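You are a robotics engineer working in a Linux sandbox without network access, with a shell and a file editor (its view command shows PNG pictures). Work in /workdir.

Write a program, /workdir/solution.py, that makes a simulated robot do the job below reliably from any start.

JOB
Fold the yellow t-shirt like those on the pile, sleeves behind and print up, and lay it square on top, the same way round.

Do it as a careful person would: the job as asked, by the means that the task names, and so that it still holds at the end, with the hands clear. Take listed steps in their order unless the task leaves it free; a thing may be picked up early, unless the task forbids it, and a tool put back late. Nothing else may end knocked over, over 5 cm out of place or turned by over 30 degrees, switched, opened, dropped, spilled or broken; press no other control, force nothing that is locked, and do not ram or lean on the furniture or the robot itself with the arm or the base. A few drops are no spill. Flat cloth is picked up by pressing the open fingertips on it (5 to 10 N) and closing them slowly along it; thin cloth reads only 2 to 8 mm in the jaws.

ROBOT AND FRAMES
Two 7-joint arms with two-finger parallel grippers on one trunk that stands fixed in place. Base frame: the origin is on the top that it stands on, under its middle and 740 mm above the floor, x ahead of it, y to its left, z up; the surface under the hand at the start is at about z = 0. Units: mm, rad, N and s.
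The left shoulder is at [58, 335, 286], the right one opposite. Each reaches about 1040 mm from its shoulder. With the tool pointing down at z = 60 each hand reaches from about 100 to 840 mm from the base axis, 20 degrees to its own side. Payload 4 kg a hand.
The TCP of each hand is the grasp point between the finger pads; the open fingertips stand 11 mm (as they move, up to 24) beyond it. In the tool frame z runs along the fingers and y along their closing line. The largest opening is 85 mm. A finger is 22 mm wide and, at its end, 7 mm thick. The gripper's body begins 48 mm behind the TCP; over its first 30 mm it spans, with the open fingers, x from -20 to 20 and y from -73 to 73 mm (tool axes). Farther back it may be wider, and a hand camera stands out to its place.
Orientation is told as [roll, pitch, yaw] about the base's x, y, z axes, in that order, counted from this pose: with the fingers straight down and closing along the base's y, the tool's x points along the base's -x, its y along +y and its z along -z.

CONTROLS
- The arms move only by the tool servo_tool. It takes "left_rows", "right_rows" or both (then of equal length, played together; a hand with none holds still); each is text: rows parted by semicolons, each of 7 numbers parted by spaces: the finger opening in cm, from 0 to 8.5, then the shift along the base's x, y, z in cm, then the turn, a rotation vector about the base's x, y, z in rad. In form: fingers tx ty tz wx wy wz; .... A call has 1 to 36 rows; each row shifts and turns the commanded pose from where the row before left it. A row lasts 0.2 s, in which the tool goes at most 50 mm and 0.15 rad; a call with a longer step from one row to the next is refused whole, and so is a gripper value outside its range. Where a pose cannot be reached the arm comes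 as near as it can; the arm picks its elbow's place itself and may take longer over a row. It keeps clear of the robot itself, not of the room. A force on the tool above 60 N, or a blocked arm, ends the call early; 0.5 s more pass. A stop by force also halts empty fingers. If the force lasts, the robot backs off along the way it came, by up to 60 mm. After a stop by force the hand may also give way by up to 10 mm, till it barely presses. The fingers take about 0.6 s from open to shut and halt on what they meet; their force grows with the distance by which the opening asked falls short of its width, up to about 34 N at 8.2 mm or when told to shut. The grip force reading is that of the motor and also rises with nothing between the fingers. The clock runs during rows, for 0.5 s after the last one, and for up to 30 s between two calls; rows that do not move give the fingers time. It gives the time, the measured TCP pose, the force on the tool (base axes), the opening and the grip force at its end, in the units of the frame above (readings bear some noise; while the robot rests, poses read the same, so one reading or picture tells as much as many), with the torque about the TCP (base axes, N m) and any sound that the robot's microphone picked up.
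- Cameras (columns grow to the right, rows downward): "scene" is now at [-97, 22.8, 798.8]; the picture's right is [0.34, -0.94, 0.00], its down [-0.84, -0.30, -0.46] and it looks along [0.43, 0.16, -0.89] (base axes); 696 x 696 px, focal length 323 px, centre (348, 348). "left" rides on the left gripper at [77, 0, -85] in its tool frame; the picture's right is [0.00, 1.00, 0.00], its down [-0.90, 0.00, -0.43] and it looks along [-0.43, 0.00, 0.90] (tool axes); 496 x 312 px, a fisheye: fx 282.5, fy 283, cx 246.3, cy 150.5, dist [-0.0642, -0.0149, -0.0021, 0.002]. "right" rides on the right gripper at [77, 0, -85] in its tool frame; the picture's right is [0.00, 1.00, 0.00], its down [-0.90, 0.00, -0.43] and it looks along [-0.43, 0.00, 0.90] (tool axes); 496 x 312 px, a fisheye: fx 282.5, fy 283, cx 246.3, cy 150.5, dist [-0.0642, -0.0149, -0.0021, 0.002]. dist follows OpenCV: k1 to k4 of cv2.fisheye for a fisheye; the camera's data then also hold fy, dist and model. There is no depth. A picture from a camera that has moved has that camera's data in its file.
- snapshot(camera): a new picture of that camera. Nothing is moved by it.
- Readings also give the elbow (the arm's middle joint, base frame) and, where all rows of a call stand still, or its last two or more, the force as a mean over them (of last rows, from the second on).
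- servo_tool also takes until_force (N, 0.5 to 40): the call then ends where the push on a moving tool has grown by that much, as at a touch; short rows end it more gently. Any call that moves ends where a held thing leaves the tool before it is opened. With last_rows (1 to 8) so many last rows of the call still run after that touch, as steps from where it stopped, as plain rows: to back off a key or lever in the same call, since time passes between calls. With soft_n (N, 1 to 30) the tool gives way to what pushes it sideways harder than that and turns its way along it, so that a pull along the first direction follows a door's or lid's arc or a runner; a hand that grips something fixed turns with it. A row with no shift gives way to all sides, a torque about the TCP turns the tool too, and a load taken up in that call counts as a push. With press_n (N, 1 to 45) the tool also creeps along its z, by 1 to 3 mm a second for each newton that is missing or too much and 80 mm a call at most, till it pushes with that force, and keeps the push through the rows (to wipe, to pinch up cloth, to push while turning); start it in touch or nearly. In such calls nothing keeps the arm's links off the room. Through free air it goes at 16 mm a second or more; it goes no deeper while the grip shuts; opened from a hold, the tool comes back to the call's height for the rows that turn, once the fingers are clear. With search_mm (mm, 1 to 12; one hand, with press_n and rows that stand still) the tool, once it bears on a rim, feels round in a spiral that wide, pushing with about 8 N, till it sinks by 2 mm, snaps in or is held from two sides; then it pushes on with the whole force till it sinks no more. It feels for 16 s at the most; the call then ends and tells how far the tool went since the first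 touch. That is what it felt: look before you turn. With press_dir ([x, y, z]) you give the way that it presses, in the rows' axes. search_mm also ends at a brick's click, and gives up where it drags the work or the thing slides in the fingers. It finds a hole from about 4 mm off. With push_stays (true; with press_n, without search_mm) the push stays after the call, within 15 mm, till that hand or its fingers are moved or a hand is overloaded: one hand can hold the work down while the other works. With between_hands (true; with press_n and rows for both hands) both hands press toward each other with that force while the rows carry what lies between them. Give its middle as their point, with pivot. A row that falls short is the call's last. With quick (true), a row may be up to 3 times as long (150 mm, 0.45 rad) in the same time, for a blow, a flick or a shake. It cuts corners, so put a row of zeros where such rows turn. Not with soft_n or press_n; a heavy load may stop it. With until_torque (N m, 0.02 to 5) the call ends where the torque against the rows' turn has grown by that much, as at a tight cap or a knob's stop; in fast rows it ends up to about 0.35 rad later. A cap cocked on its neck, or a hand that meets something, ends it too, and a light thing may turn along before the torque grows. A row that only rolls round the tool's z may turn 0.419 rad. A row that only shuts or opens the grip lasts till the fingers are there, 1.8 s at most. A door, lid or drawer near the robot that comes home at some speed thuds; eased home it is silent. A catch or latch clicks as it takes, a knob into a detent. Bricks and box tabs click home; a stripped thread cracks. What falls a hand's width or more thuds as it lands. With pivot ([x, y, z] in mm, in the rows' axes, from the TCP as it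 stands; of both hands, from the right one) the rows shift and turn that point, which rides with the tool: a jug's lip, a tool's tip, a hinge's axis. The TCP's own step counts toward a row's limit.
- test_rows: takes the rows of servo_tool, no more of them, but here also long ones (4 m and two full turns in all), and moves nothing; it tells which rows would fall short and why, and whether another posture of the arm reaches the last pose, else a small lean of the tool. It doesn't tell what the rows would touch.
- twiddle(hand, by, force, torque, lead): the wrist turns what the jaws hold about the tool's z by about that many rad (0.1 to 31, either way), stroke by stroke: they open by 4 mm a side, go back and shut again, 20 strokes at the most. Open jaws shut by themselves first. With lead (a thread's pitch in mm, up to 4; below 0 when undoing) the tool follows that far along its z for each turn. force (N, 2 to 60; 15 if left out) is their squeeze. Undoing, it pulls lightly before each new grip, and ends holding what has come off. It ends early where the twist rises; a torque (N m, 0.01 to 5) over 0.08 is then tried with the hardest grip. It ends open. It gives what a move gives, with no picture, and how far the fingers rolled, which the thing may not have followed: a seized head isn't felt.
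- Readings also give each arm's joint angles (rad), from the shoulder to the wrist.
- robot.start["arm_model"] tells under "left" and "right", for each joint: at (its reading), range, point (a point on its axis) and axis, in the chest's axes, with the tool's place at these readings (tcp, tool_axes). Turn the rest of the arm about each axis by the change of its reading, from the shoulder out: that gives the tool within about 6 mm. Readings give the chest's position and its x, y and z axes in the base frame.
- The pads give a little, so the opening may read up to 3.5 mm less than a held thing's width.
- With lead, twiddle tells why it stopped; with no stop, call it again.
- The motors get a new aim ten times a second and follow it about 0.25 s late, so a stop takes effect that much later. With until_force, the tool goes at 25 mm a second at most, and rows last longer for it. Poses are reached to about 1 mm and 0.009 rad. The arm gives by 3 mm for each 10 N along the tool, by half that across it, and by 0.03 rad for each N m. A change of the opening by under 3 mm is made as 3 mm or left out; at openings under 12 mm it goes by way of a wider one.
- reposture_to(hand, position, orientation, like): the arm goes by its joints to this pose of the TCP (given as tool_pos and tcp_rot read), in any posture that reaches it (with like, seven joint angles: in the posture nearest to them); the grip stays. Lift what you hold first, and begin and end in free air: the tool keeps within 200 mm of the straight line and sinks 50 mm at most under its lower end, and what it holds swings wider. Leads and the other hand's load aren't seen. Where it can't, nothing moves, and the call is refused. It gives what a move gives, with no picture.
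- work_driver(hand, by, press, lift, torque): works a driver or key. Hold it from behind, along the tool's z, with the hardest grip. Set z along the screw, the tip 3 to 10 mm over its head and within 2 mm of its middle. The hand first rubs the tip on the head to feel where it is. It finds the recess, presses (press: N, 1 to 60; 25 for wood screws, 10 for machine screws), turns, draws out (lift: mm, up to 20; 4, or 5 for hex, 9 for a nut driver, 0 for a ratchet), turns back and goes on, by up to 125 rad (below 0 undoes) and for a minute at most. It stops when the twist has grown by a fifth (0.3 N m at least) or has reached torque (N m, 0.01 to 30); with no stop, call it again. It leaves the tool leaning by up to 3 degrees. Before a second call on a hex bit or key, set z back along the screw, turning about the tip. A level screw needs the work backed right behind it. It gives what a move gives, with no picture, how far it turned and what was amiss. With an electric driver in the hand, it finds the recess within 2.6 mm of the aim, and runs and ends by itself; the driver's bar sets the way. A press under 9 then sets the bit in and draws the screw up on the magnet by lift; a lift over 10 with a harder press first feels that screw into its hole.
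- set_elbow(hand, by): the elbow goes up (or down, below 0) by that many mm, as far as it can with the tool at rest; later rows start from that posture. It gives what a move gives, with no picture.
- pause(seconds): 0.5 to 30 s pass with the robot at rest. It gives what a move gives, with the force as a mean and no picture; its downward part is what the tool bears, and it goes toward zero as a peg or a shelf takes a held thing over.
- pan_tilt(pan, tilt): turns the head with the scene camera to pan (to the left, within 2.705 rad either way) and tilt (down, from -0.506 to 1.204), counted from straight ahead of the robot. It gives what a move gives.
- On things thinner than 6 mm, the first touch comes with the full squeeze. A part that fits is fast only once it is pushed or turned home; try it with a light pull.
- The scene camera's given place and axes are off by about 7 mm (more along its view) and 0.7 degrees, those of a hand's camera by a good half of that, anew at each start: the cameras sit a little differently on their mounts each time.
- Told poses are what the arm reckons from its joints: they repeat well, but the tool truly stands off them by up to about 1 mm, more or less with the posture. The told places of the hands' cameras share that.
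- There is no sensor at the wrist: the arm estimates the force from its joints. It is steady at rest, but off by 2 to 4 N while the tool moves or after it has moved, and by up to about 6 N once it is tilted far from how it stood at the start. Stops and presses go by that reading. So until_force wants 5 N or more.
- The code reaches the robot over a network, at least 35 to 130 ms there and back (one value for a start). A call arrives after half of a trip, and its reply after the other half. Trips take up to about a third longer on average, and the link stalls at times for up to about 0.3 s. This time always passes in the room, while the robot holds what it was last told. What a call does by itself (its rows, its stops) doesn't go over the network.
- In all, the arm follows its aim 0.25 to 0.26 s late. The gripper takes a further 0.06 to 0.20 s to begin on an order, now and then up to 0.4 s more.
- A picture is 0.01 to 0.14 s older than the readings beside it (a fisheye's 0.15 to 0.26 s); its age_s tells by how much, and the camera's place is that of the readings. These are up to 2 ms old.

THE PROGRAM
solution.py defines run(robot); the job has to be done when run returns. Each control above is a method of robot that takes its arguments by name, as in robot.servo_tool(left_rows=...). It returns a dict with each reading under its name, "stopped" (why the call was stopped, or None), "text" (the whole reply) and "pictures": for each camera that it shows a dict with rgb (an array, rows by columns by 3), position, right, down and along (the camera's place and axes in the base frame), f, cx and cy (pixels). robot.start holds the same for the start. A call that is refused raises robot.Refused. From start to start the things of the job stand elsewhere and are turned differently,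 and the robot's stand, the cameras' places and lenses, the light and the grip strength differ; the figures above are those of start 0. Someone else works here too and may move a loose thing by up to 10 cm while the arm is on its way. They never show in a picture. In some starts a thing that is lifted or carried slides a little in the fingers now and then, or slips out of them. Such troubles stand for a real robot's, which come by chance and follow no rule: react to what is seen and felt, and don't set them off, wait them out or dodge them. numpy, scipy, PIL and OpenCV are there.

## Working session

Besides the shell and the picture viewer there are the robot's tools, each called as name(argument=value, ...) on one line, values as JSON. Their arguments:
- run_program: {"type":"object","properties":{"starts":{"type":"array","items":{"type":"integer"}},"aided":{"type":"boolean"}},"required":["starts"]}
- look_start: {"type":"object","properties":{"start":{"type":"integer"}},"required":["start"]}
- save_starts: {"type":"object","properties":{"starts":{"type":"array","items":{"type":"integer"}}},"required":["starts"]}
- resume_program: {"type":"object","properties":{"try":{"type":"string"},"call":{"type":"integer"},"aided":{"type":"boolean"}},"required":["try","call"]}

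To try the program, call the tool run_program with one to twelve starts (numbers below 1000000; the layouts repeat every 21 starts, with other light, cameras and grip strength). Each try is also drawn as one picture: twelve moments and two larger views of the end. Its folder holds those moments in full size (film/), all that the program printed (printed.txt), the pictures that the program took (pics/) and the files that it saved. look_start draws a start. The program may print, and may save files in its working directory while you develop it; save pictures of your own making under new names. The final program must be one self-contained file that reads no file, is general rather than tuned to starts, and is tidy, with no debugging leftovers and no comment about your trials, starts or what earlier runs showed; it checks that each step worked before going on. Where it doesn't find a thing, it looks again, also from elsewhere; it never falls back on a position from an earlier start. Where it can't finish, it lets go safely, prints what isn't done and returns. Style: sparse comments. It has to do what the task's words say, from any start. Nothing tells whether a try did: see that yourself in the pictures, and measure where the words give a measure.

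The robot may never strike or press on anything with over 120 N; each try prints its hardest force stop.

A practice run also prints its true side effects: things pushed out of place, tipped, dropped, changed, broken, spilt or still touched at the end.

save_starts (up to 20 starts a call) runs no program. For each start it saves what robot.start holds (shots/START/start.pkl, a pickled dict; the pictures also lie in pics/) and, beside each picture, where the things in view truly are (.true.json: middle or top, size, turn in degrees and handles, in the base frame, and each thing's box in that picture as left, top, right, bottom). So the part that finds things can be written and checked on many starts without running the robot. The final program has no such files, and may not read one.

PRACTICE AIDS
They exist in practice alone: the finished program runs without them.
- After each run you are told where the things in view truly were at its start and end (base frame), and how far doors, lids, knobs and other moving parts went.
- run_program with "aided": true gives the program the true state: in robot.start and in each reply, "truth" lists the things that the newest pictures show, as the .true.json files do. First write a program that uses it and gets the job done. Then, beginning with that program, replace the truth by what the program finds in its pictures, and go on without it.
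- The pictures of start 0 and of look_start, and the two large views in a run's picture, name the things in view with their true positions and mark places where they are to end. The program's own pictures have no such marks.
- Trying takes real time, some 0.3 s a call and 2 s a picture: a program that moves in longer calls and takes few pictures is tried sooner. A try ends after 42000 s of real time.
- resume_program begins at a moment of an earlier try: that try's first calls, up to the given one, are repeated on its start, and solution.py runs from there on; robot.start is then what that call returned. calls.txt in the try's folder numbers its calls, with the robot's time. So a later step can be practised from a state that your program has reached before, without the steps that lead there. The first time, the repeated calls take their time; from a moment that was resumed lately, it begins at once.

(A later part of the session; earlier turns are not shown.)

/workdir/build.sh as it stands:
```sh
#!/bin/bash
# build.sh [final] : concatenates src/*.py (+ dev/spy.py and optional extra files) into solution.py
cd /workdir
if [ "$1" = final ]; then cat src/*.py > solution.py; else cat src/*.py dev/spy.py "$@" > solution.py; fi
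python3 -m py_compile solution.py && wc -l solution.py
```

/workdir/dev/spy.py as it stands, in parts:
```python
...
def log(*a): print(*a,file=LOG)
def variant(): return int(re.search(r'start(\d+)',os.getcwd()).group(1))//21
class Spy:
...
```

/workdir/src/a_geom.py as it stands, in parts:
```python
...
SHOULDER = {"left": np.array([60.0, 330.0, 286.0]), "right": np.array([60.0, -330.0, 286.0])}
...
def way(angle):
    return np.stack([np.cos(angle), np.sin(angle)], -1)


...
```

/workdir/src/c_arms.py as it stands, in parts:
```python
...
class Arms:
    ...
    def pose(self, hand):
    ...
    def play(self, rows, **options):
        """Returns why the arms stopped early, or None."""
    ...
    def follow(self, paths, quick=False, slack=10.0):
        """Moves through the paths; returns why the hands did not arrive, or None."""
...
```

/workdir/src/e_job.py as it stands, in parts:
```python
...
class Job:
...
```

```bash
cd /workdir && cat > dev/x_ik.py <<'EOF'

def run(robot):
    robot=Spy(robot); job=Job(robot); A=job.arms; rec=[]; h='right'; B=SHOULDER[h][:2]; v=variant()%4
    def note(tag): rec.append((tag,dict((k,x) for k,x in A.reading.items() if k not in('pictures','truth','arm_model'))))
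    def P(r,az,z,dy=0,lean=(0,0)): return pose(B+r*way(az),z,az+dy,85,lean)
    def go(tag,p,n,quick=False):
        a=A.pose(h)
        for q in np.linspace(a,p,n+1)[1:]: A.follow({h:q[None]},quick=quick); note(tag)
    def still(tag,n=3):
        for i in range(n): A.play({h:[[8.5,0,0,0,0,0,0]]*4}); note(tag)
    def elbow(by):
        A.reading=robot.set_elbow(hand=h,by=by); note(f'set{by}'); log('set',by,A.reading['time'],A.reading['text'][:150].replace('\n','/'))
    try:
        note('start'); go('init',P(480,.2,200),6); still('still'); elbow(200)
        if v==0:
            go('yaw+',P(480,.2,200,2.4),8); still('still'); go('yaw-',P(480,.2,200,-2.4),16); go('yaw0',P(480,.2,200),8)
            for a in np.arange(.2,1.01,.2): go('az',P(480,a,200),1)
            for a in np.arange(.8,-.61,-.2): go('az',P(480,a,200),1)
        if v==1:
            go('lean',P(480,.2,200,0,(0,.6)),5); still('still'); go('lean',P(480,.2,200,0,(0,-.6)),10); go('lean',P(480,.2,200),5)
            elbow(-40); still('still'); go('out',P(620,.2,100),5); go('in',P(320,.2,100),8); go('out',P(480,.2,200),5); elbow(200)
        if v==2:
            go('in',P(310,.2,250),4)
            for a in np.arange(.2,1.21,.2): go('az',P(310,a,250),1)
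            go('out',P(500,1.0,200),5); elbow(200); go('in',P(400,1.0,250),2)
            for a in np.arange(.8,-.61,-.2): go('az',P(400,a,250),1)
            go('out',P(560,-.6,150),4)
            A.reading=robot.reposture_to(hand=h,position=A.reading[h+'_tool_pos'],orientation=A.reading[h+'_tcp_rot'],like=[.6,.6,0,1.3,0,1.3,0]); note('repos'); log(A.reading['time'],A.reading['text'][:200])
        if v==3:
            for k in range(2):
                go('quick',P(500,1.0,100,1.8),1,True); go('slow',P(450,.3,440,1),1); go('slow',P(600,.8,100,-1),1); go('quick',P(400,-.6,220),1,True)
            still('still'); elbow(200)
            go('body',P(420,1.25,285),8); go('body',P(560,1.35,285),4); go('back',P(400,.2,220),8)
    except Exception: log(traceback.format_exc())
    pickle.dump((rec,robot.start['arm_model']),open('ik.pkl','wb'))
EOF
./build.sh dev/x_ik.py
```

```text
1382 solution.py
```

run_program(starts=[15,36,57,78], aided=true)

```text
start 15: the program ran to its end; ended at 73 s after 58 calls; force stops 0; side effects: none; picture: runs/013_start15/film.png
truly, at the start (base frame, mm): yellow souvenir t-shirt middle [256.0, 249.0, 26.0], its own corners (two of the hem, then the upper outer ends) [[237.0, 252.0, 1.0], [282.0, 203.0, 1.0], [311.0, 172.0, 5.0], [176.0, 308.0, 1.0]], the middle of its top edge [280.0, 137.0, 1.0], 24% lying open; folded yellow t-shirt middle [288.0, 517.0, 31.0], turned 87.0 degrees; folded yellow t-shirt middle [289.0, 529.0, 10.0], turned 84.0 degrees
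truly, at the end (base frame, mm): yellow souvenir t-shirt middle [256.0, 249.0, 26.0], its own corners (two of the hem, then the upper outer ends) [[237.0, 252.0, 1.0], [282.0, 203.0, 1.0], [311.0, 172.0, 5.0], [176.0, 308.0, 1.0]], the middle of its top edge [280.0, 137.0, 1.0], 24% lying open; folded yellow t-shirt middle [288.0, 517.0, 31.0], turned 87.0 degrees; folded yellow t-shirt middle [289.0, 529.0, 10.0], turned 84.0 degrees

start 36: the program ran to its end; ended at 60 s after 56 calls; force stops 0; side effects: none; picture: runs/013_start36/film.png
truly, at the start (base frame, mm): yellow souvenir t-shirt middle [256.0, 249.0, 26.0], its own corners (two of the hem, then the upper outer ends) [[237.0, 252.0, 1.0], [282.0, 203.0, 1.0], [311.0, 172.0, 5.0], [176.0, 308.0, 1.0]], the middle of its top edge [280.0, 137.0, 1.0], 24% lying open; folded yellow t-shirt middle [287.0, 518.0, 31.0], turned 87.0 degrees; folded yellow t-shirt middle [289.0, 529.0, 10.0], turned 84.0 degrees
truly, at the end (base frame, mm): yellow souvenir t-shirt middle [256.0, 249.0, 26.0], its own corners (two of the hem, then the upper outer ends) [[237.0, 252.0, 1.0], [282.0, 203.0, 1.0], [311.0, 172.0, 5.0], [176.0, 308.0, 1.0]], the middle of its top edge [280.0, 137.0, 1.0], 24% lying open; folded yellow t-shirt middle [287.0, 518.0, 31.0], turned 87.0 degrees; folded yellow t-shirt middle [289.0, 529.0, 10.0], turned 84.0 degrees

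start 57: the program ran to its end; ended at 43 s after 41 calls; force stops 0; side effects: none; picture: runs/013_start57/film.png
truly, at the start (base frame, mm): yellow souvenir t-shirt middle [256.0, 249.0, 26.0], its own corners (two of the hem, then the upper outer ends) [[237.0, 252.0, 1.0], [282.0, 203.0, 1.0], [311.0, 172.0, 5.0], [176.0, 308.0, 1.0]], the middle of its top edge [280.0, 137.0, 1.0], 24% lying open; folded yellow t-shirt middle [288.0, 517.0, 31.0], turned 87.0 degrees; folded yellow t-shirt middle [289.0, 529.0, 10.0], turned 84.0 degrees
truly, at the end (base frame, mm): yellow souvenir t-shirt middle [256.0, 249.0, 26.0], its own corners (two of the hem, then the upper outer ends) [[237.0, 252.0, 1.0], [282.0, 203.0, 1.0], [311.0, 172.0, 5.0], [176.0, 308.0, 1.0]], the middle of its top edge [280.0, 137.0, 1.0], 24% lying open; folded yellow t-shirt middle [288.0, 517.0, 31.0], turned 87.0 degrees; folded yellow t-shirt middle [289.0, 529.0, 10.0], turned 84.0 degrees

start 78: the program ran to its end; ended at 66 s after 42 calls; force stops 0; side effects: none; picture: runs/013_start78/film.png
truly, at the start (base frame, mm): yellow souvenir t-shirt middle [256.0, 249.0, 26.0], its own corners (two of the hem, then the upper outer ends) [[237.0, 252.0, 1.0], [282.0, 203.0, 1.0], [311.0, 172.0, 5.0], [176.0, 308.0, 1.0]], the middle of its top edge [280.0, 137.0, 1.0], 24% lying open; folded yellow t-shirt middle [287.0, 518.0, 31.0], turned 87.0 degrees; folded yellow t-shirt middle [289.0, 529.0, 10.0], turned 84.0 degrees
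truly, at the end (base frame, mm): yellow souvenir t-shirt middle [256.0, 249.0, 26.0], its own corners (two of the hem, then the upper outer ends) [[237.0, 252.0, 1.0], [282.0, 203.0, 1.0], [311.0, 172.0, 5.0], [176.0, 308.0, 1.0]], the middle of its top edge [280.0, 137.0, 1.0], 24% lying open; folded yellow t-shirt middle [287.0, 518.0, 31.0], turned 87.0 degrees; folded yellow t-shirt middle [289.0, 529.0, 10.0], turned 84.0 degrees
```

```bash
cd /workdir && ls && wc -l src/*.py dev/*.py && cat build.sh
```

```text
__pycache__
build.sh
dev
pics
runs
sheet.py
shots
solution.py
src
start0
tv.py
v
   282 src/a_geom.py
   122 src/b_room.py
   369 src/c_arms.py
   177 src/d_cloth.py
   312 src/e_job.py
    15 dev/e1.py
    16 dev/e2.py
    21 dev/e3.py
    17 dev/e4.py
    24 dev/e5.py
    36 dev/e6.py
    29 dev/e7.py
    69 dev/lib0.py
   105 dev/lib1.py
    30 dev/mock.py
    19 dev/show.py
    78 dev/sim.py
    85 dev/spy.py
    13 dev/sum.py
    31 dev/t_room.py
     7 dev/tail.py
    35 dev/x_ik.py
  1892 total
#!/bin/bash
# build.sh [final] : concatenates src/*.py (+ dev/spy.py and optional extra files) into solution.py
cd /workdir
if [ "$1" = final ]; then cat src/*.py > solution.py; else cat src/*.py dev/spy.py "$@" > solution.py; fi
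python3 -m py_compile solution.py && wc -l solution.py
```

```bash
cd /workdir && cat src/a_geom.py && cat src/b_room.py
```

```text
"""Spread the crumpled t-shirt face down, fold it like those on the pile and lay it on top.

Lengths are in mm, in the base frame. A hand's pose is the array
[x, y, z of the fingertips, heading of the hand's camera side, lean x, lean y, opening],
where the lean is the way the fingers point, times their angle from straight down.
"""
import itertools

import cv2
import numpy as np
from scipy import ndimage, optimize
from scipy.spatial.transform import Rotation

HANDS = ("left", "right")
OTHER = {"left": "right", "right": "left"}
SHOULDER = {"left": np.array([60.0, 330.0, 286.0]), "right": np.array([60.0, -330.0, 286.0])}
UPPER_ARM, FOREARM, HAND, TIP = 421.0, 314.0, 334.0, 24.0
UP = np.array([0.0, 0.0, 1.0])

# The garment, as (u, v): across from its middle and up from its hem.
HALF_WIDTH, LENGTH = 155.0, 436.0
HALF_OUTLINE = np.array([(0, 0), (155, 0), (160, 259), (201, 255), (238, 332), (128, 395),
                         (63, 427), (50, 436), (25, 426), (0, 423)], float)
OUTLINE = np.vstack([HALF_OUTLINE, HALF_OUTLINE[-2:0:-1] * (-1, 1)])
PRINT_RADIUS = 48.0
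# A folded one, as (u, v) from the middle of its print.
PACK_HALF_WIDTH, PACK_FOLD, PACK_SHOULDER, PACK_TOP, PACK_HEIGHT = 92.0, -74.0, 128.0, 146.0, 21.0


class Setback(Exception):
    """A step did not work, but the job can be taken up again."""


class Stuck(Exception):
    """The job cannot be finished."""


# ---------------------------------------------------------------- geometry

def norm(v):
    return np.sqrt((np.asarray(v) ** 2).sum(-1))


def unit(v):
    return np.asarray(v) / (norm(v)[..., None] + 1e-9)


def dot(a, b):
    return (a * b).sum(-1)


def heading(v):
    return np.arctan2(v[..., 1], v[..., 0])


def way(angle):
    return np.stack([np.cos(angle), np.sin(angle)], -1)


def perp(v):
    return np.stack([-v[..., 1], v[..., 0]], -1)


def wrap(angle, period=2 * np.pi):
    return (angle + period / 2) % period - period / 2


def over(excess, scale):
    """Cost of going over a limit."""
    return (np.maximum(excess, 0) / scale) ** 2


def lifted(xy, z):
    xy = np.asarray(xy, float)
    return np.concatenate([xy, np.full(xy.shape[:-1] + (1,), float(z))], -1)


def grid(*axes):
    return np.stack(np.meshgrid(*axes, indexing="ij"), -1).reshape(-1, len(axes))


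def along_line(points, step):
    """Evenly spaced points on a polyline."""
    points = np.asarray(points, float)
    run = np.r_[0, np.cumsum(norm(np.diff(points, axis=0)))]
    at = np.arange(0, run[-1], step)
    return np.stack([np.interp(at, run, column) for column in points.T], -1)


def gap_to_segment(p, a, b):
    share = np.clip(dot(p - a, b - a) / (dot(b - a, b - a) + 1e-9), 0, 1)
    return norm(p - a - (b - a) * share[..., None])


class Frame:
    """A place and direction on the table, or an array of them; v runs toward the collar."""

    def __init__(self, origin, angle):
        self.origin, self.angle = np.asarray(origin, float), angle
        self.v = way(angle)
        self.u = perp(self.v)

    def __call__(self, u, v):
        return self.origin + self.u * u + self.v * v

    def __getitem__(self, index):
        return Frame(self.origin[index], self.angle[index])

    def world(self, uv):
        uv = np.asarray(uv, float)
        return self(uv[..., :1], uv[..., 1:])

    def local(self, xy):
        return np.stack([dot(xy - self.origin, self.u), dot(xy - self.origin, self.v)], -1)


# ---------------------------------------------------------------- arm model

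BALL_RADII = np.array([18, 28, 28, 26, 26, 42, 42, 42, 48, 44, 44, 52, 48, 48, 55, 50, 50], float)
FINGERS, CAMERA, WRIST, ELBOW, MOVING = 0, slice(3, 5), 8, 11, 13


def pose(xy, z, yaw, opening=0.0, lean=(0.0, 0.0)):
    return np.array([xy[0], xy[1], z, yaw, lean[0], lean[1], opening], float)


def azimuth(hand, xy):
    return heading(np.asarray(xy)[..., :2] - SHOULDER[hand][:2])


def tool_axes(p):
    angle = norm(p[..., 4:6])[..., None]
    toward, side = unit(p[..., 4:6]), way(p[..., 3])
    part = dot(side, toward)[..., None]
    x = np.concatenate([side + toward * part * (np.cos(angle) - 1), part * np.sin(angle)], -1)
    z = np.concatenate([toward * np.sin(angle), -np.cos(angle)], -1)
    return x, np.cross(z, x), z


def arm_balls(hand, p, elbow=None):
    """Centres of the balls that stand for the arm, from the fingers to its base."""
    x, y, z = tool_axes(p)
    tip, shoulder = p[..., :3], SHOULDER[hand]
    wrist = tip - HAND * z
    if elbow is None:
        span, out = norm(wrist - shoulder)[..., None], unit(wrist - shoulder)
        foot = (span ** 2 + UPPER_ARM ** 2 - FOREARM ** 2) / (2 * span)
        rise = np.sqrt(np.maximum(UPPER_ARM ** 2 - foot ** 2, 0))
        elbow = shoulder + out * foot + unit(UP - out * out[..., 2:]) * rise
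    knuckle, camera = tip - 95 * z, tip - 122 * z + 80 * x
    balls = [tip - 30 * z, knuckle + 42 * y, knuckle - 42 * y, camera + 26 * y, camera - 26 * y,
             tip - 150 * z, tip - 210 * z, tip - 275 * z,
             wrist, (2 * wrist + elbow) / 3, (wrist + 2 * elbow) / 3,
             elbow, (2 * elbow + shoulder) / 3, (elbow + 2 * shoulder) / 3,
             shoulder, shoulder - 100 * UP, shoulder - 200 * UP]
    return np.stack(np.broadcast_arrays(*balls), -2)


def joint_cost(hand, p, balls):
    """How near a pose takes the joints to their ends."""
    wrist = balls[..., WRIST, :]
    span = wrist - SHOULDER[hand]
    bend = np.arccos(np.clip(dot(unit(wrist - balls[..., ELBOW, :]), unit(p[..., :3] - wrist)), -1, 1))
    return (over(norm(span) - 700, 9) + over(275 - norm(span), 8) + over(160 - norm(span[..., :2]), 12)
            + over(bend - 1.88, 0.04) + over(np.abs(p[..., 3] - heading(span)) - 2.55, 0.15))


def clash_cost(balls, others, radii):
    squares = ((balls[..., :MOVING, :] ** 2).sum(-1)[..., None] + (others ** 2).sum(-1)[..., None, :]
               - 2 * balls[..., :MOVING, :] @ np.swapaxes(others, -1, -2))
    gaps = np.sqrt(np.maximum(squares, 0)) - BALL_RADII[:MOVING, None] - radii
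    return over(20 - gaps.min((-1, -2)), 9)


# ---------------------------------------------------------------- pictures

def project(camera, points):
    """Pixel columns and rows of points; the camera's place and axes may be arrays."""
    ray = points - np.asarray(camera["position"], float)
    x, y, z = (dot(ray, np.asarray(camera[axis], float)) for axis in ("right", "down", "along"))
    off = np.hypot(x, y) + 1e-9
    angle = np.minimum(np.arctan2(off, z), 1.4)
    if camera.get("model") == "fisheye":
        radius = angle * (1 + sum(k * angle ** (2 * i + 2) for i, k in enumerate(camera["dist"])))
    else:
        radius = np.tan(angle)
    return (camera["cx"] + camera["f"] * radius * x / off,
            camera["cy"] + camera.get("fy", camera["f"]) * radius * y / off)


def in_sight(camera, column, row):
    """Inside the picture, and in a hand's picture not behind its open fingers."""
    rows, columns = camera["rgb"].shape[:2]
    inside = (column > 2) & (column < columns - 3) & (row > 2) & (row < rows - 3)
    if camera.get("model") == "fisheye":
        aside = np.abs(column - camera["cx"])
        inside &= (aside < 205) & ((row < camera["cy"] + 30) | (aside < 76))
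    return inside


def unhidden(camera, points):
    """Which points are not behind the robot, given as rows of x, y, z, radius."""
    eye, robot = np.asarray(camera["position"], float), camera["robot"]
    reach = norm(robot[:, :3] - eye)
    cone = np.sqrt(1 - np.minimum((robot[:, 3] + 8) / reach, 0.9) ** 2)
    rays = points - eye
    return ~((unit(rays) @ unit(robot[:, :3] - eye).T > cone) & (norm(rays)[..., None] > reach - 50)).any(-1)


def sharpness(camera, points):
    """How well a camera shows points of the table: 1 straight below it from 400 mm."""
    ray = np.asarray(camera["position"], float) - points
    return 400 * ray[..., 2] ** 2 / norm(ray) ** 3


def chroma(rgb):
    logs = np.log(rgb.astype(np.float32) + 4)
    return logs[..., 0] - logs[..., 1], logs[..., 1] - logs[..., 2]


def disc(radius):
    return cv2.getStructuringElement(cv2.MORPH_ELLIPSE, (2 * int(radius) + 1,) * 2)


def pieces(mask, least):
    """The connected parts of a mask that have at least so many pixels, largest first."""
    _, labels, stats, _ = cv2.connectedComponentsWithStats(mask.astype(np.uint8))
    areas = stats[1:, cv2.CC_STAT_AREA]
    return [labels == i + 1 for i in np.argsort(-areas) if areas[i] >= least]


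class TopView:
    """A level plane as seen from straight above, pieced together from pictures."""

    def __init__(self, low, high, z, step):
        self.low, self.z, self.step = np.asarray(low, float), z, step
        xy = np.meshgrid(np.arange(low[0], high[0], step), np.arange(low[1], high[1], step))
        self.xy = np.stack(xy, -1).astype(np.float32)
        self.rgb = np.zeros(self.xy.shape[:2] + (3,), np.uint8)
        self.quality = np.zeros(self.xy.shape[:2], np.float32)

    def add(self, camera, weight=1.0):
        points = lifted(self.xy, self.z)
        column, row = (a.astype(np.float32) for a in project(camera, points))
        skip = max(int(8 / self.step), 1)
        clear = cv2.resize(unhidden(camera, points[::skip, ::skip]).astype(np.uint8), self.quality.shape[::-1])
        quality = weight * sharpness(camera, points) * in_sight(camera, column, row) * clear
        better = quality > self.quality * 1.15
        self.rgb[better] = cv2.remap(camera["rgb"], column, row, cv2.INTER_CUBIC)[better]
        self.quality[better] = quality[better]
        return better

    def pixel(self, xy):
        return (np.asarray(xy, float) - self.low) / self.step

    def read(self, image, xy):
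        where = self.pixel(xy)
        return ndimage.map_coordinates(image, [where[..., 1], where[..., 0]], np.float32, order=1, mode="nearest")

    def polygon(self, xy):
        mask = np.zeros(self.quality.shape, np.uint8)
        return cv2.fillPoly(mask, [np.round(self.pixel(xy)).astype(np.int32)], 1) > 0

    def grown(self, mask, by):
        return self.distance(mask) <= by

    def distance(self, mask):
        """Signed distance from a mask, below zero inside it."""
        inside = mask.astype(np.uint8)
        return self.step * (cv2.distanceTransform(1 - inside, cv2.DIST_L2, 5)
                            - cv2.distanceTransform(inside, cv2.DIST_L2, 5))

    def colours(self):
        return chroma(cv2.GaussianBlur(self.rgb, (0, 0), max(0.6, 1.2 / self.step)))

    def yellow(self):
        red, green = self.colours()
        return (red > 0.08) & (green > 0.55) & (green - 1.15 * red > 0.33) & (self.rgb[..., 0] > 45)

    def blue(self):
        red, green = self.colours()
        return (green < -0.25) & (np.abs(red) < 0.45) & (self.rgb[..., 2] > 60)


# ---------------------------------------------------------------- the room

MAST = np.array([(0, 0, 20, 54), (0, 0, 90, 32), (0, 0, 150, 32), (0, 0, 210, 32), (5, 0, 270, 34),
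                 (-50, 0, 330, 30), (-70, 0, 400, 30), (-85, 0, 470, 30)], float)
RIM = 22.0


class Room:
    """The table, what stands round it and what lies on it."""

    def __init__(self, pictures):
        view = TopView((-700, -1150), (1100, 1150), 0, 4)
        for picture in pictures:
            view.add(picture)
        red, green = view.colours()
        greenish = (red < -0.12) & (green > 0.08) & (norm(view.xy - (250, 0)) < 400)
        if greenish.sum() < 2000:
            raise Stuck("the table is not in sight")
        unlike = np.hypot(red - np.median(red[greenish]), green - np.median(green[greenish]))
        felt = cv2.morphologyEx((unlike < 0.13).astype(np.uint8), cv2.MORPH_OPEN, disc(2))
        parts = [part for part in pieces(felt, 600) if np.median(unlike[part]) < 0.075]
        centre, size, turn = cv2.minAreaRect(view.xy[np.any(parts, 0)])
        angle = np.radians(turn) + (size[0] < size[1]) * np.pi / 2
        self.normals = way(angle + np.arange(4) * np.pi / 2)
        self.edges = self.normals @ centre + np.tile([max(size), min(size)], 2) / 2
        corners = cv2.boxPoints((centre, size, turn))
        self.low, self.high = corners.min(0) - 80, corners.max(0) + 80

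        # A long side counts as walled unless grey floor shows beyond it; a near wall takes on the felt's green.
        tint = [self.tint_beyond(view, green - red, side) for side in (1, 3)]
        self.open = np.array([False, tint[0] < tint[1] - 0.08, False, tint[1] < tint[0] - 0.08])
        self.walls = self.edges + np.where(self.open, 400, [130, 32, 130, 32])

        bare = ~view.grown(view.quality == 0, 16) & (self.beyond_edge(view.xy).max(-1) < -14)
        for garment in pieces(view.yellow(), 250):
            bare &= ~view.grown(view.polygon(cv2.convexHull(view.xy[garment])[:, 0]), 30)
        coloured = bare & (unlike > 0.3) & (np.hypot(red, green) > 0.3)
        self.clutter = [view.xy[part] for part in pieces(view.grown(coloured, 12), 150)]

        self.map = TopView(self.low - 200, self.high + 200, 0, 10)
        self.pile = None
        self.chart()

    def beyond_edge(self, xy):
        return xy @ self.normals.T - self.edges

    def tint_beyond(self, view, greenness, side):
        band = Frame(self.normals[side] * self.edges[side], heading(self.normals[side]))
        places = band.world(grid(np.arange(-450, 450, 10), np.arange(50, 200, 10)))
        places = places[view.read(view.quality, places) > 0.01]
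        return np.median(view.read(greenness, places)) if len(places) > 100 else np.nan

    def note_pile(self, pile, top):
        self.pile, self.pile_top = pile, top
        self.chart()

    def pile_outline(self, margin=0.0):
        side = PACK_HALF_WIDTH + margin
        return self.pile.world([(-side, PACK_FOLD - margin), (side, PACK_FOLD - margin),
                                (side, PACK_TOP + margin), (-side, PACK_TOP + margin)])

    def chart(self):
        """Maps of what it costs to let cloth lie at a place, and to pinch it there."""
        xy = self.map.xy
        taken = norm(xy - MAST[0, :2]) < 58
        for hand in HANDS:
            taken |= norm(xy - SHOULDER[hand][:2]) < 50
        for points in self.clutter:
            taken |= self.map.polygon(cv2.convexHull(points)[:, 0])
        if self.pile is not None:
            taken |= self.map.polygon(self.pile_outline(5))
        room, beyond = self.map.distance(taken), self.beyond_edge(xy)
        self.cloth_cost = (over(25 - room, 18)
                           + over(beyond - np.where(self.open, RIM, -5), np.where(self.open, 45, 15)).sum(-1))
        self.pinch_cost = over(50 - room, 15) + over(beyond + np.where(self.open, 0, 10), 10).sum(-1)

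    def lookup(self, table, xy):
        where = np.clip(np.round(self.map.pixel(xy)).astype(int), 0, np.array(table.shape[1::-1]) - 1)
        return table[where[..., 1], where[..., 0]]

    def intrusion(self, balls):
        """How far an arm reaches into the margin kept from the walls and the table top."""
        moving, radii = balls[..., :MOVING - 1, :], BALL_RADII[:MOVING - 1]
        walls = (moving[..., :2] @ self.normals.T - self.walls).max(-1) + radii
        return np.maximum(walls.max(-1), (radii + 25 - moving[..., 2])[..., 1:].max(-1))

    def pose_cost(self, hand, p, balls):
        fixed = np.vstack([MAST, [(*SHOULDER[OTHER[hand]][:2], z, 52) for z in (46, 126, 206, 286)]])
        return (joint_cost(hand, p, balls) + over(self.intrusion(balls), 4)
                + clash_cost(balls, fixed[:, :3], fixed[:, 3]))


# ---------------------------------------------------------------- the pile

def pack_match(view, yellow, centre, angles):
    """How well the outline of a folded shirt round this print fits, for each angle."""
    side = [(s * PACK_HALF_WIDTH, v, s, 0) for s in (-1, 1) for v in np.arange(PACK_FOLD + 10, PACK_SHOULDER - 10, 8)]
    fold = [(u, PACK_FOLD, 0, -1) for u in np.arange(-80, 81, 8)]
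    top = [(u, PACK_TOP - 8, 0, 2) for u in np.arange(-60, 61, 12)]
    rim = np.array(side + fold + top)
    frames = Frame(centre, angles[:, None])
    return np.mean([np.sign(-d) * view.read(yellow, frames.world(rim[:, :2] + d * rim[:, 2:])).mean(1)
                    for d in (-14, -8, -3, 3, 8, 14)], 0) * 2


def find_packs(view):
    """Folded shirts with their print up, as (match, frame at the print, radius of the print)."""
    yellow, found = view.yellow().astype(np.float32), []
    blue = cv2.morphologyEx(view.blue().astype(np.uint8), cv2.MORPH_CLOSE, disc(5 / view.step))
    for ring in pieces(blue, 1200 / view.step ** 2):
        hull = cv2.convexHull(view.xy[ring])
        moments = cv2.moments(hull)
        radius = np.sqrt(moments["m00"] / np.pi)
        if not 0.8 < radius / PRINT_RADIUS < 1.3:
            continue
        centre = np.array([moments["m10"], moments["m01"]]) / moments["m00"]
        angles = np.radians(np.arange(0, 360, 0.5))
        match = ndimage.gaussian_filter1d(pack_match(view, yellow, centre, angles), 3, mode="wrap")
        found.append((match.max(), Frame(centre, angles[match.argmax()]), radius))
    return sorted(found, key=lambda pack: -pack[0])
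```

```bash
cd /workdir && cat src/c_arms.py
```

```text
# ---------------------------------------------------------------- moving the arms

# A path is an array of poses with two more columns: how firmly the jaws are to stay level, and the stage.
FIRM, STAGE = 7, 8
APPROACH, DOWN, PINCH, CARRY, RELEASE, RETURN = range(6)
LEANS = grid(np.arange(-1.25, 1.3, 0.125), np.arange(-1.25, 1.3, 0.125))
LEANS = LEANS[norm(LEANS) < 1.26]
LEAN_STEPS = norm(LEANS[:, None] - LEANS) ** 2
NIP_OPENING = 38.0


def node(p, stage, firm=0.0):
    return np.r_[p[:7], firm, stage]


def refined(paths):
    """The paths of the hands with nodes put in between, the same number for each."""
    counts = np.max([np.ceil(norm(np.diff(p[:, :3], axis=0)) / 94) for p in paths.values()], 0)
    stages = next(iter(paths.values()))[1:, STAGE]
    free = (stages == APPROACH) | (stages == RETURN)
    counts = np.maximum(counts, np.where(free, 4, 1)).astype(int)
    result = {}
    for hand, path in paths.items():
        nodes, base = [path[:1]], SHOULDER[hand][:2]
        for a, b, count, skirt in zip(path, path[1:], counts, free):
            leg = np.linspace(a, b, count + 1)[1:]
            leg[:, STAGE] = b[STAGE]
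            leg[:-1, FIRM] = min(a[FIRM], b[FIRM])
            if skirt:
                least = min(270, norm(a[:2] - base), norm(b[:2] - base))
                out = leg[:, :2] - base
                leg[:, :2] = base + unit(out) * np.maximum(norm(out), least)[:, None]
            nodes.append(leg)
        result[hand] = np.vstack(nodes)
    return result


class Track:
    """One hand's path, with what each lean of the tool would cost at each node."""

    def __init__(self, room, hand, path, extra=0.0):
        self.room, self.path, self.extra = room, path, extra
        poses = np.repeat(path[:, None, :7], len(LEANS), 1).astype(np.float32)
        poses[..., 4:6] = LEANS
        self.balls = arm_balls(hand, poses).astype(np.float32)
        off = LEANS - path[:, None, 4:6]
        tipped = dot(off, perp(way(path[:, None, 3])))
        self.cost = room.pose_cost(hand, poses, self.balls) + 1.5 * norm(off) ** 2 + path[:, FIRM, None] * tipped ** 2
        for end in (0, -1):
            self.cost[end] = np.where(np.arange(len(LEANS)) == norm(off[end]).argmin(), 0, 1e4)
        self.bound = extra + self.rating(self.cost.min(1))

    @staticmethod
    def rating(costs):
        return costs.max() + 0.1 * costs.sum()

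    def solve(self, others=None):
        """The cheapest smooth run of leans, clear of the other arm's balls."""
        cost = self.cost
        if others is not None:
            clash = clash_cost(self.balls, others[:, None].astype(np.float32), BALL_RADII)
            cost = cost + np.vstack([0 * clash[:1], clash[1:]])
        steps = norm(np.diff(self.path[:, :3], axis=0))
        total, came_from = cost[0], []
        for step, here in zip(steps, cost[1:]):
            through = total + LEAN_STEPS * 900 / (step + 4)
            came_from.append(through.argmin(1))
            total = through.min(1) + here
        picks = [total.argmin()]
        for back in came_from[::-1]:
            picks.append(back[picks[-1]])
        index = np.arange(len(cost)), np.array(picks[::-1])
        path = self.path.copy()
        path[1:-1, 4:6] = LEANS[index[1]][1:-1]
        x, y, _ = tool_axes(path)
        path[1:-1, 2] += (10 * np.abs(x[:, 2]) + (path[:, 6] / 2 + 4) * np.abs(y[:, 2]))[1:-1]
        balls = self.balls[index]
        unsafe = self.room.intrusion(balls)[1:].max() > max(10, self.room.intrusion(balls[0]))
        return path, balls, self.extra + self.rating(cost[index]) + 1000 * unsafe


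class Arms:
    def __init__(self, robot):
        self.robot, self.reading = robot, robot.start
        self.opening = {hand: min(self.reading[hand + "_width"], 85.0) for hand in HANDS}
        self.room = self.home = None
        self.mount = {}
        for hand in HANDS:
            camera, p = robot.start["pictures"][hand], self.pose(hand)
            axes = np.array(tool_axes(p))
            self.mount[hand] = dict(camera, position=axes @ (camera["position"] - p[:3]),
                                    **{name: axes @ camera[name] for name in ("right", "down", "along")})

    def pose(self, hand):
        turn = Rotation.from_euler("xyz", self.reading[hand + "_tcp_rot"])
        z = turn.apply(-UP)
        lean = unit(z[:2]) * np.arccos(np.clip(-z[2], -1, 1))
        tip = np.array(self.reading[hand + "_tool_pos"]) + TIP * z
        yaw = heading((Rotation.from_rotvec([-lean[1], lean[0], 0]) * turn).apply([-1, 0, 0]))
        wound = azimuth(hand, tip) + self.reading[hand + "_joint angles"][6] * (1 if hand == "right" else -1)
        return pose(tip, tip[2], wound + wrap(yaw - wound), self.opening[hand], lean)

    def balls(self, hand):
        return arm_balls(hand, self.pose(hand), np.array(self.reading[hand + "_elbow"], float))

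    def holds(self, hand):
        return self.reading[hand + "_width"] > 0.8

    def picture(self, name, reply=None):
        """A camera's picture, with the parts of the robot that may hide things in it."""
        camera = (reply or self.robot.snapshot(camera=name))["pictures"][name]
        parts = [MAST]
        for hand in HANDS:
            chain = np.vstack([np.c_[self.balls(hand), BALL_RADII], (*SHOULDER[hand][:2], 20, 45)])
            if hand != name:
                p = self.pose(hand)
                _, y, z = tool_axes(p)
                parts.append([(*(p[:3] - back * z + side * y), 24) for back in (25, 60) for side in (-48, 48)])
            parts.append(along_line(chain[ELBOW if hand == name else 0:], 35))
        return dict(camera, robot=np.vstack(parts))

    def rows(self, paths, step, turn):
        """Rows of servo_tool that lead from the present poses through the paths."""
        def between(poses):
            x, y, z = tool_axes(poses)
            turns = Rotation.from_matrix(np.stack([x, y, z], -1))
            return np.c_[poses[1:, 6] / 10, np.diff(poses[:, :3] - TIP * z, axis=0) / 10,
                         (turns[1:] * turns[:-1].inv()).as_rotvec()]

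        paths = {hand: np.vstack([self.pose(hand), path[:, :7]]) for hand, path in paths.items()}
        rows = {hand: [] for hand in paths}
        for i in range(len(next(iter(paths.values()))) - 1):
            count = 1 + int(max(abs(path[i + 1, 3] - path[i, 3]) for path in paths.values()) / 2)
            while True:
                legs = {hand: between(np.linspace(path[i], path[i + 1], count + 1)) for hand, path in paths.items()}
                if all(norm(leg[:, 1:4]).max() * 10 <= step and norm(leg[:, 4:]).max() <= turn
                       for leg in legs.values()):
                    break
                count += 1
            for hand, leg in legs.items():
                leg[:, 0] = paths[hand][i + 1, 6] / 10
                rows[hand].extend(leg)
        return rows

    @staticmethod
    def as_text(rows):
        return {hand + "_rows": "; ".join(" ".join(f"{v:.4f}" for v in row) for row in hand_rows)
                for hand, hand_rows in rows.items()}

    def play(self, rows, **options):
        """Returns why the arms stopped early, or None."""
        for first in range(0, len(next(iter(rows.values()))), 36):
            part = {hand: hand_rows[first:first + 36] for hand, hand_rows in rows.items()}
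            self.reading = self.robot.servo_tool(**self.as_text(part), **options)
            if self.reading["stopped"]:
                return self.reading["stopped"]
            self.opening.update({hand: hand_rows[-1][0] * 10 for hand, hand_rows in part.items()})
        return None

    def follow(self, paths, quick=False, slack=10.0):
        """Moves through the paths; returns why the hands did not arrive, or None."""
        for _ in range(2):
            stopped = (self.play(self.rows(paths, 125, 0.42), quick=True) if quick
                       else self.play(self.rows(paths, 48, 0.145)))
            if stopped:
                return stopped
            if all(norm(self.pose(hand)[:3] - path[-1, :3]) < slack for hand, path in paths.items()):
                return None
            paths, quick = self.still_ahead(paths), False
        return "a hand fell short"

    def still_ahead(self, paths):
        gaps = sum(norm(path[:, :3] - self.pose(hand)[:3]) for hand, path in paths.items())
        first = min(gaps.argmin() + 1, len(gaps) - 1)
        return {hand: path[first:] for hand, path in paths.items()}

    def in_reach(self, paths):
        paths = {hand: path[path[:, STAGE] < RETURN][1:] for hand, path in paths.items()}
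        count = len(next(iter(paths.values())))
        keep = np.unique(np.linspace(0, count - 1, min(count, 33)).round().astype(int))
        rows = self.rows({hand: path[keep] for hand, path in paths.items()}, 1000, 3)
        try:
            return "fall short" not in self.robot.test_rows(**self.as_text(rows))["text"]
        except self.robot.Refused:
            return True

    def joined(self, tracks):
        """The leans of the tracks fitted to each other, as (cost, paths)."""
        if len(tracks) == 1:
            (hand, track), = tracks.items()
            path, _, cost = track.solve(np.repeat(self.balls(OTHER[hand])[None], len(track.path), 0))
            return cost, {hand: path}
        balls = {hand: track.solve()[1] for hand, track in tracks.items()}
        # The first pass yields only half of the way, so that both hands share the dodging.
        balls["left"] = (balls["left"] + tracks["left"].solve(balls["right"])[1]) / 2
        paths, costs = {}, {}
        for hand in ("right", "left", "right"):
            paths[hand], balls[hand], costs[hand] = tracks[hand].solve(balls[OTHER[hand]])
        return sum(costs.values()), paths

    def plan_move(self, goals):
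        paths = refined({hand: np.array([node(self.pose(hand), APPROACH), node(goal, APPROACH)])
                         for hand, goal in goals.items()})
        return self.joined({hand: Track(self.room, hand, path) for hand, path in paths.items()})

    def move(self, goals):
        """A move through free air."""
        cost, paths = self.plan_move(goals)
        if cost > 1000:
            return "a wall is in the way"
        return self.follow({hand: path[1:] for hand, path in paths.items()}, quick=True)

    def settle_in(self, room):
        """Chooses for each hand a place to wait, as far out to its own side as the room allows."""
        self.room, self.home = room, {}
        for hand, side in zip(HANDS, (1, -1)):
            angles = np.arange(-1.4, 1.45, 0.1)
            poses = np.array([pose(SHOULDER[hand][:2] + 310 * way(a), 250, a, 85) for a in angles])
            balls = arm_balls(hand, poses)
            cost = room.pose_cost(hand, poses, balls) + over(room.intrusion(balls) + 30, 15)
            self.home[hand] = poses[np.argmin(cost + np.abs(angles - 0.9 * side))]

    def go_home(self):
        away = [hand for hand in HANDS if norm(self.pose(hand)[:4] - self.home[hand][:4]) > 8]
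        low = {hand: self.pose(hand)[None] + np.eye(7)[2] * 110 for hand in away if self.pose(hand)[2] < 110}
        if low:
            self.follow(low)
        if away and self.move({hand: self.home[hand] for hand in away}):
            for hand in away + away[:1]:
                self.move({hand: self.home[hand]})

    def let_go(self):
        """Sets down what the hands hold and takes them clear."""
        closed = [hand for hand in HANDS if self.opening[hand] < 20]
        if closed:
            paths = {}
            for hand in closed:
                p = self.pose(hand)
                low = pose(p, min(p[2], 110), p[3], 0, p[4:6])
                if self.room.pose_cost(hand, low, arm_balls(hand, low)) > 10:
                    low = p
                paths[hand] = np.array([low] + [low + np.eye(7)[6] * 50] * 4)
            if self.follow(paths):
                self.play({hand: [[5, 0, 0, 0, 0, 0, 0]] * 4 for hand in closed})
        self.go_home()


class Grip:
    """A pinch across the cloth's edge: one finger outside it, the other on the cloth."""

    def __init__(self, edge, out, depth=28.0, z=0.0, skew=0.45):
        self.edge, self.out, self.z, self.skew = np.asarray(edge, float), unit(out), z, skew
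        self.at = self.edge - self.out * depth


def errand_tracks(arms, errand):
    """For each hand of {hand: (grip, route)} the best ways to turn its jaws; a route's yaws count from the pinch."""
    paths = {}
    for hand, (grip, route) in errand.items():
        over_it = pose(grip.at + grip.out * NIP_OPENING / 2, grip.z + 90, 0, NIP_OPENING)
        on_it = pose(over_it, grip.z + 7, 0, NIP_OPENING)
        paths[hand] = np.array([node(arms.pose(hand), APPROACH), node(over_it, APPROACH, 5), node(on_it, DOWN, 30),
                                node(pose(grip.at, grip.z + 4, 0), PINCH, 30), *route, node(arms.home[hand], RETURN)])
    paths, tracks = refined(paths), {}
    for hand, path in paths.items():
        grip, stage = errand[hand][0], path[:, STAGE]
        reached, leaving = np.argmax(stage == DOWN) - 1, np.argmax(stage == RETURN) - 1
        tracks[hand] = []
        for half_turns, skew in itertools.product(range(-2, 3), {0, -grip.skew, grip.skew}):
            turned = path.copy()
            turned[reached:leaving + 1, 3] += heading(perp(grip.out)) + half_turns * np.pi + skew
            turned[:reached + 1, 3] = np.linspace(path[0, 3], turned[reached, 3], reached + 1)
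            turned[leaving:, 3] = np.linspace(turned[leaving, 3], path[-1, 3], len(path) - leaving)
            wound = np.abs(turned[:, 3] - azimuth(hand, turned)).max()
            if wound < 3.0:
                turned[reached:reached + 2, :2] = grip.at + way(heading(grip.out) + skew) * NIP_OPENING / 2
                tracks[hand].append(Track(arms.room, hand, turned, 6 * skew ** 2 + 0.05 * wound))
        tracks[hand] = sorted(tracks[hand], key=lambda track: track.bound)[:3]
    return tracks


def choose_plan(arms, errands, good=12.0, bearable=150.0):
    """The paths for the best of (cost, errand) that the robot says it can follow, and that errand."""
    plans = []
    for extra, errand in errands:
        tracks, best = errand_tracks(arms, errand), np.inf
        for picked in sorted(itertools.product(*tracks.values()), key=lambda p: sum(t.bound for t in p))[:5]:
            if sum(track.bound for track in picked) < min(best, bearable):
                cost, paths = arms.joined(dict(zip(tracks, picked)))
                best = min(best, cost)
                if cost < good and arms.in_reach(paths):
                    return paths, errand
                if cost < good:
                    best = np.inf
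                elif cost < bearable:
                    plans.append((extra + cost, paths, errand))
    for _, paths, errand in sorted(plans, key=lambda plan: plan[0])[:12]:
        if arms.in_reach(paths):
            return paths, errand
    return None, None


def carry_out(arms, paths):
    """Pinches the cloth, takes it along the paths and lets go of it."""
    def part(*stages):
        return {hand: path[1:][np.isin(path[1:, STAGE], stages)] for hand, path in paths.items()}

    trouble = arms.follow(part(APPROACH), quick=True) or arms.follow(part(DOWN), slack=14)
    if trouble:
        raise Setback(trouble)
    rows = {}
    for hand, path in part(PINCH).items():
        shift = (path[-1, :2] - part(DOWN)[hand][-1, :2]) / 40
        rows[hand] = [[NIP_OPENING / 10, 0, 0, 0, 0, 0, 0]] * 2
        rows[hand] += [[NIP_OPENING / 10 * left, *shift, 0, 0, 0, 0] for left in (0.75, 0.5, 0.25, 0)]
    trouble = arms.play(rows, press_n=7, press_dir=[0, 0, -1])
    if trouble or not all(arms.holds(hand) for hand in paths):
        raise Setback(trouble or "the pinch came up empty")
    trouble = arms.follow(part(CARRY))
    if not trouble and not all(arms.holds(hand) for hand in paths):
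        trouble = "the cloth slipped out"
    trouble = trouble or arms.follow(part(RELEASE))
    if trouble:
        raise Setback(trouble)
    if arms.follow(part(RETURN), quick=True):
        arms.go_home()


# ---------------------------------------------------------------- routes

def release(xy, z, turn, out, lean=(0.0, 0.0)):
    """Opens the jaws and strokes the pinched edge down flat on the way out."""
    return [node(pose(xy + out * 6, z + 2, turn, 24, lean), RELEASE, 3),
            node(pose(xy + out * 12, z + 3, turn, 24, lean), RELEASE, 3),
            node(pose(xy + out * 36, z + 10, turn, 24, lean), RELEASE, 1),
            node(pose(xy + out * 38, z + 90, turn, 24), RELEASE)]


def fold_route(grip, end, z):
    """Takes a pinched edge over in an arc."""
    middle, half = (grip.at + end) / 2, (grip.at - end) / 2
    route = [node(pose(middle + half * np.cos(a), 4 + 0.8 * norm(half) * np.sin(a) + (z - 4) * a / np.pi, 0,
                       0, unit(half) * 0.25 * a / np.pi), CARRY, 2) for a in np.linspace(0, np.pi, 7)[1:]]
    return route + release(end, z, 0, -unit(half), unit(half) * 0.25)


def haul_errand(grips, sides, lift_over, target, length, floor=0.0, drag=45.0, clear=45.0):
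    """Lifts the cloth till it hangs, and draws it out so that it trails from the target along its v."""
    start = np.mean([grip.at for grip in grips.values()], 0)
    turn = 0.0
    if len(grips) == 2:
        bar = grips["left"].at - grips["right"].at
        turn = wrap(heading(target.u * sides["left"]) - np.pi / 2) - wrap(heading(bar) - np.pi / 2)
    top, touch = length + max(floor + 30, clear), target(0, length + drag)
    base = max(grip.z for grip in grips.values())
    steps = [(start + (lift_over - start) * 0.2, base + 0.3 * length, 0), (lift_over, top, 0)]
    count = 1 + int(abs(turn) / 0.45)
    steps += [(lift_over + (touch - lift_over) * k / count, top, turn * k / count) for k in range(1, count + 1)]
    steps += [(touch - target.v * 12, floor + length - 12, turn), (target(0, 40), floor + 32, turn),
              (target.origin, floor + 10, turn)]
    errand = {}
    for hand, grip in grips.items():
        arm = grip.at - start
        route = [node(pose(centre + norm(arm) * way(heading(arm) + angle), z, angle), CARRY) for centre, z, angle in steps]
        route[-1][FIRM] = 3
        errand[hand] = grip, route + release(route[-1][:2], floor + 8, turn, -target.v)
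    return errand
```

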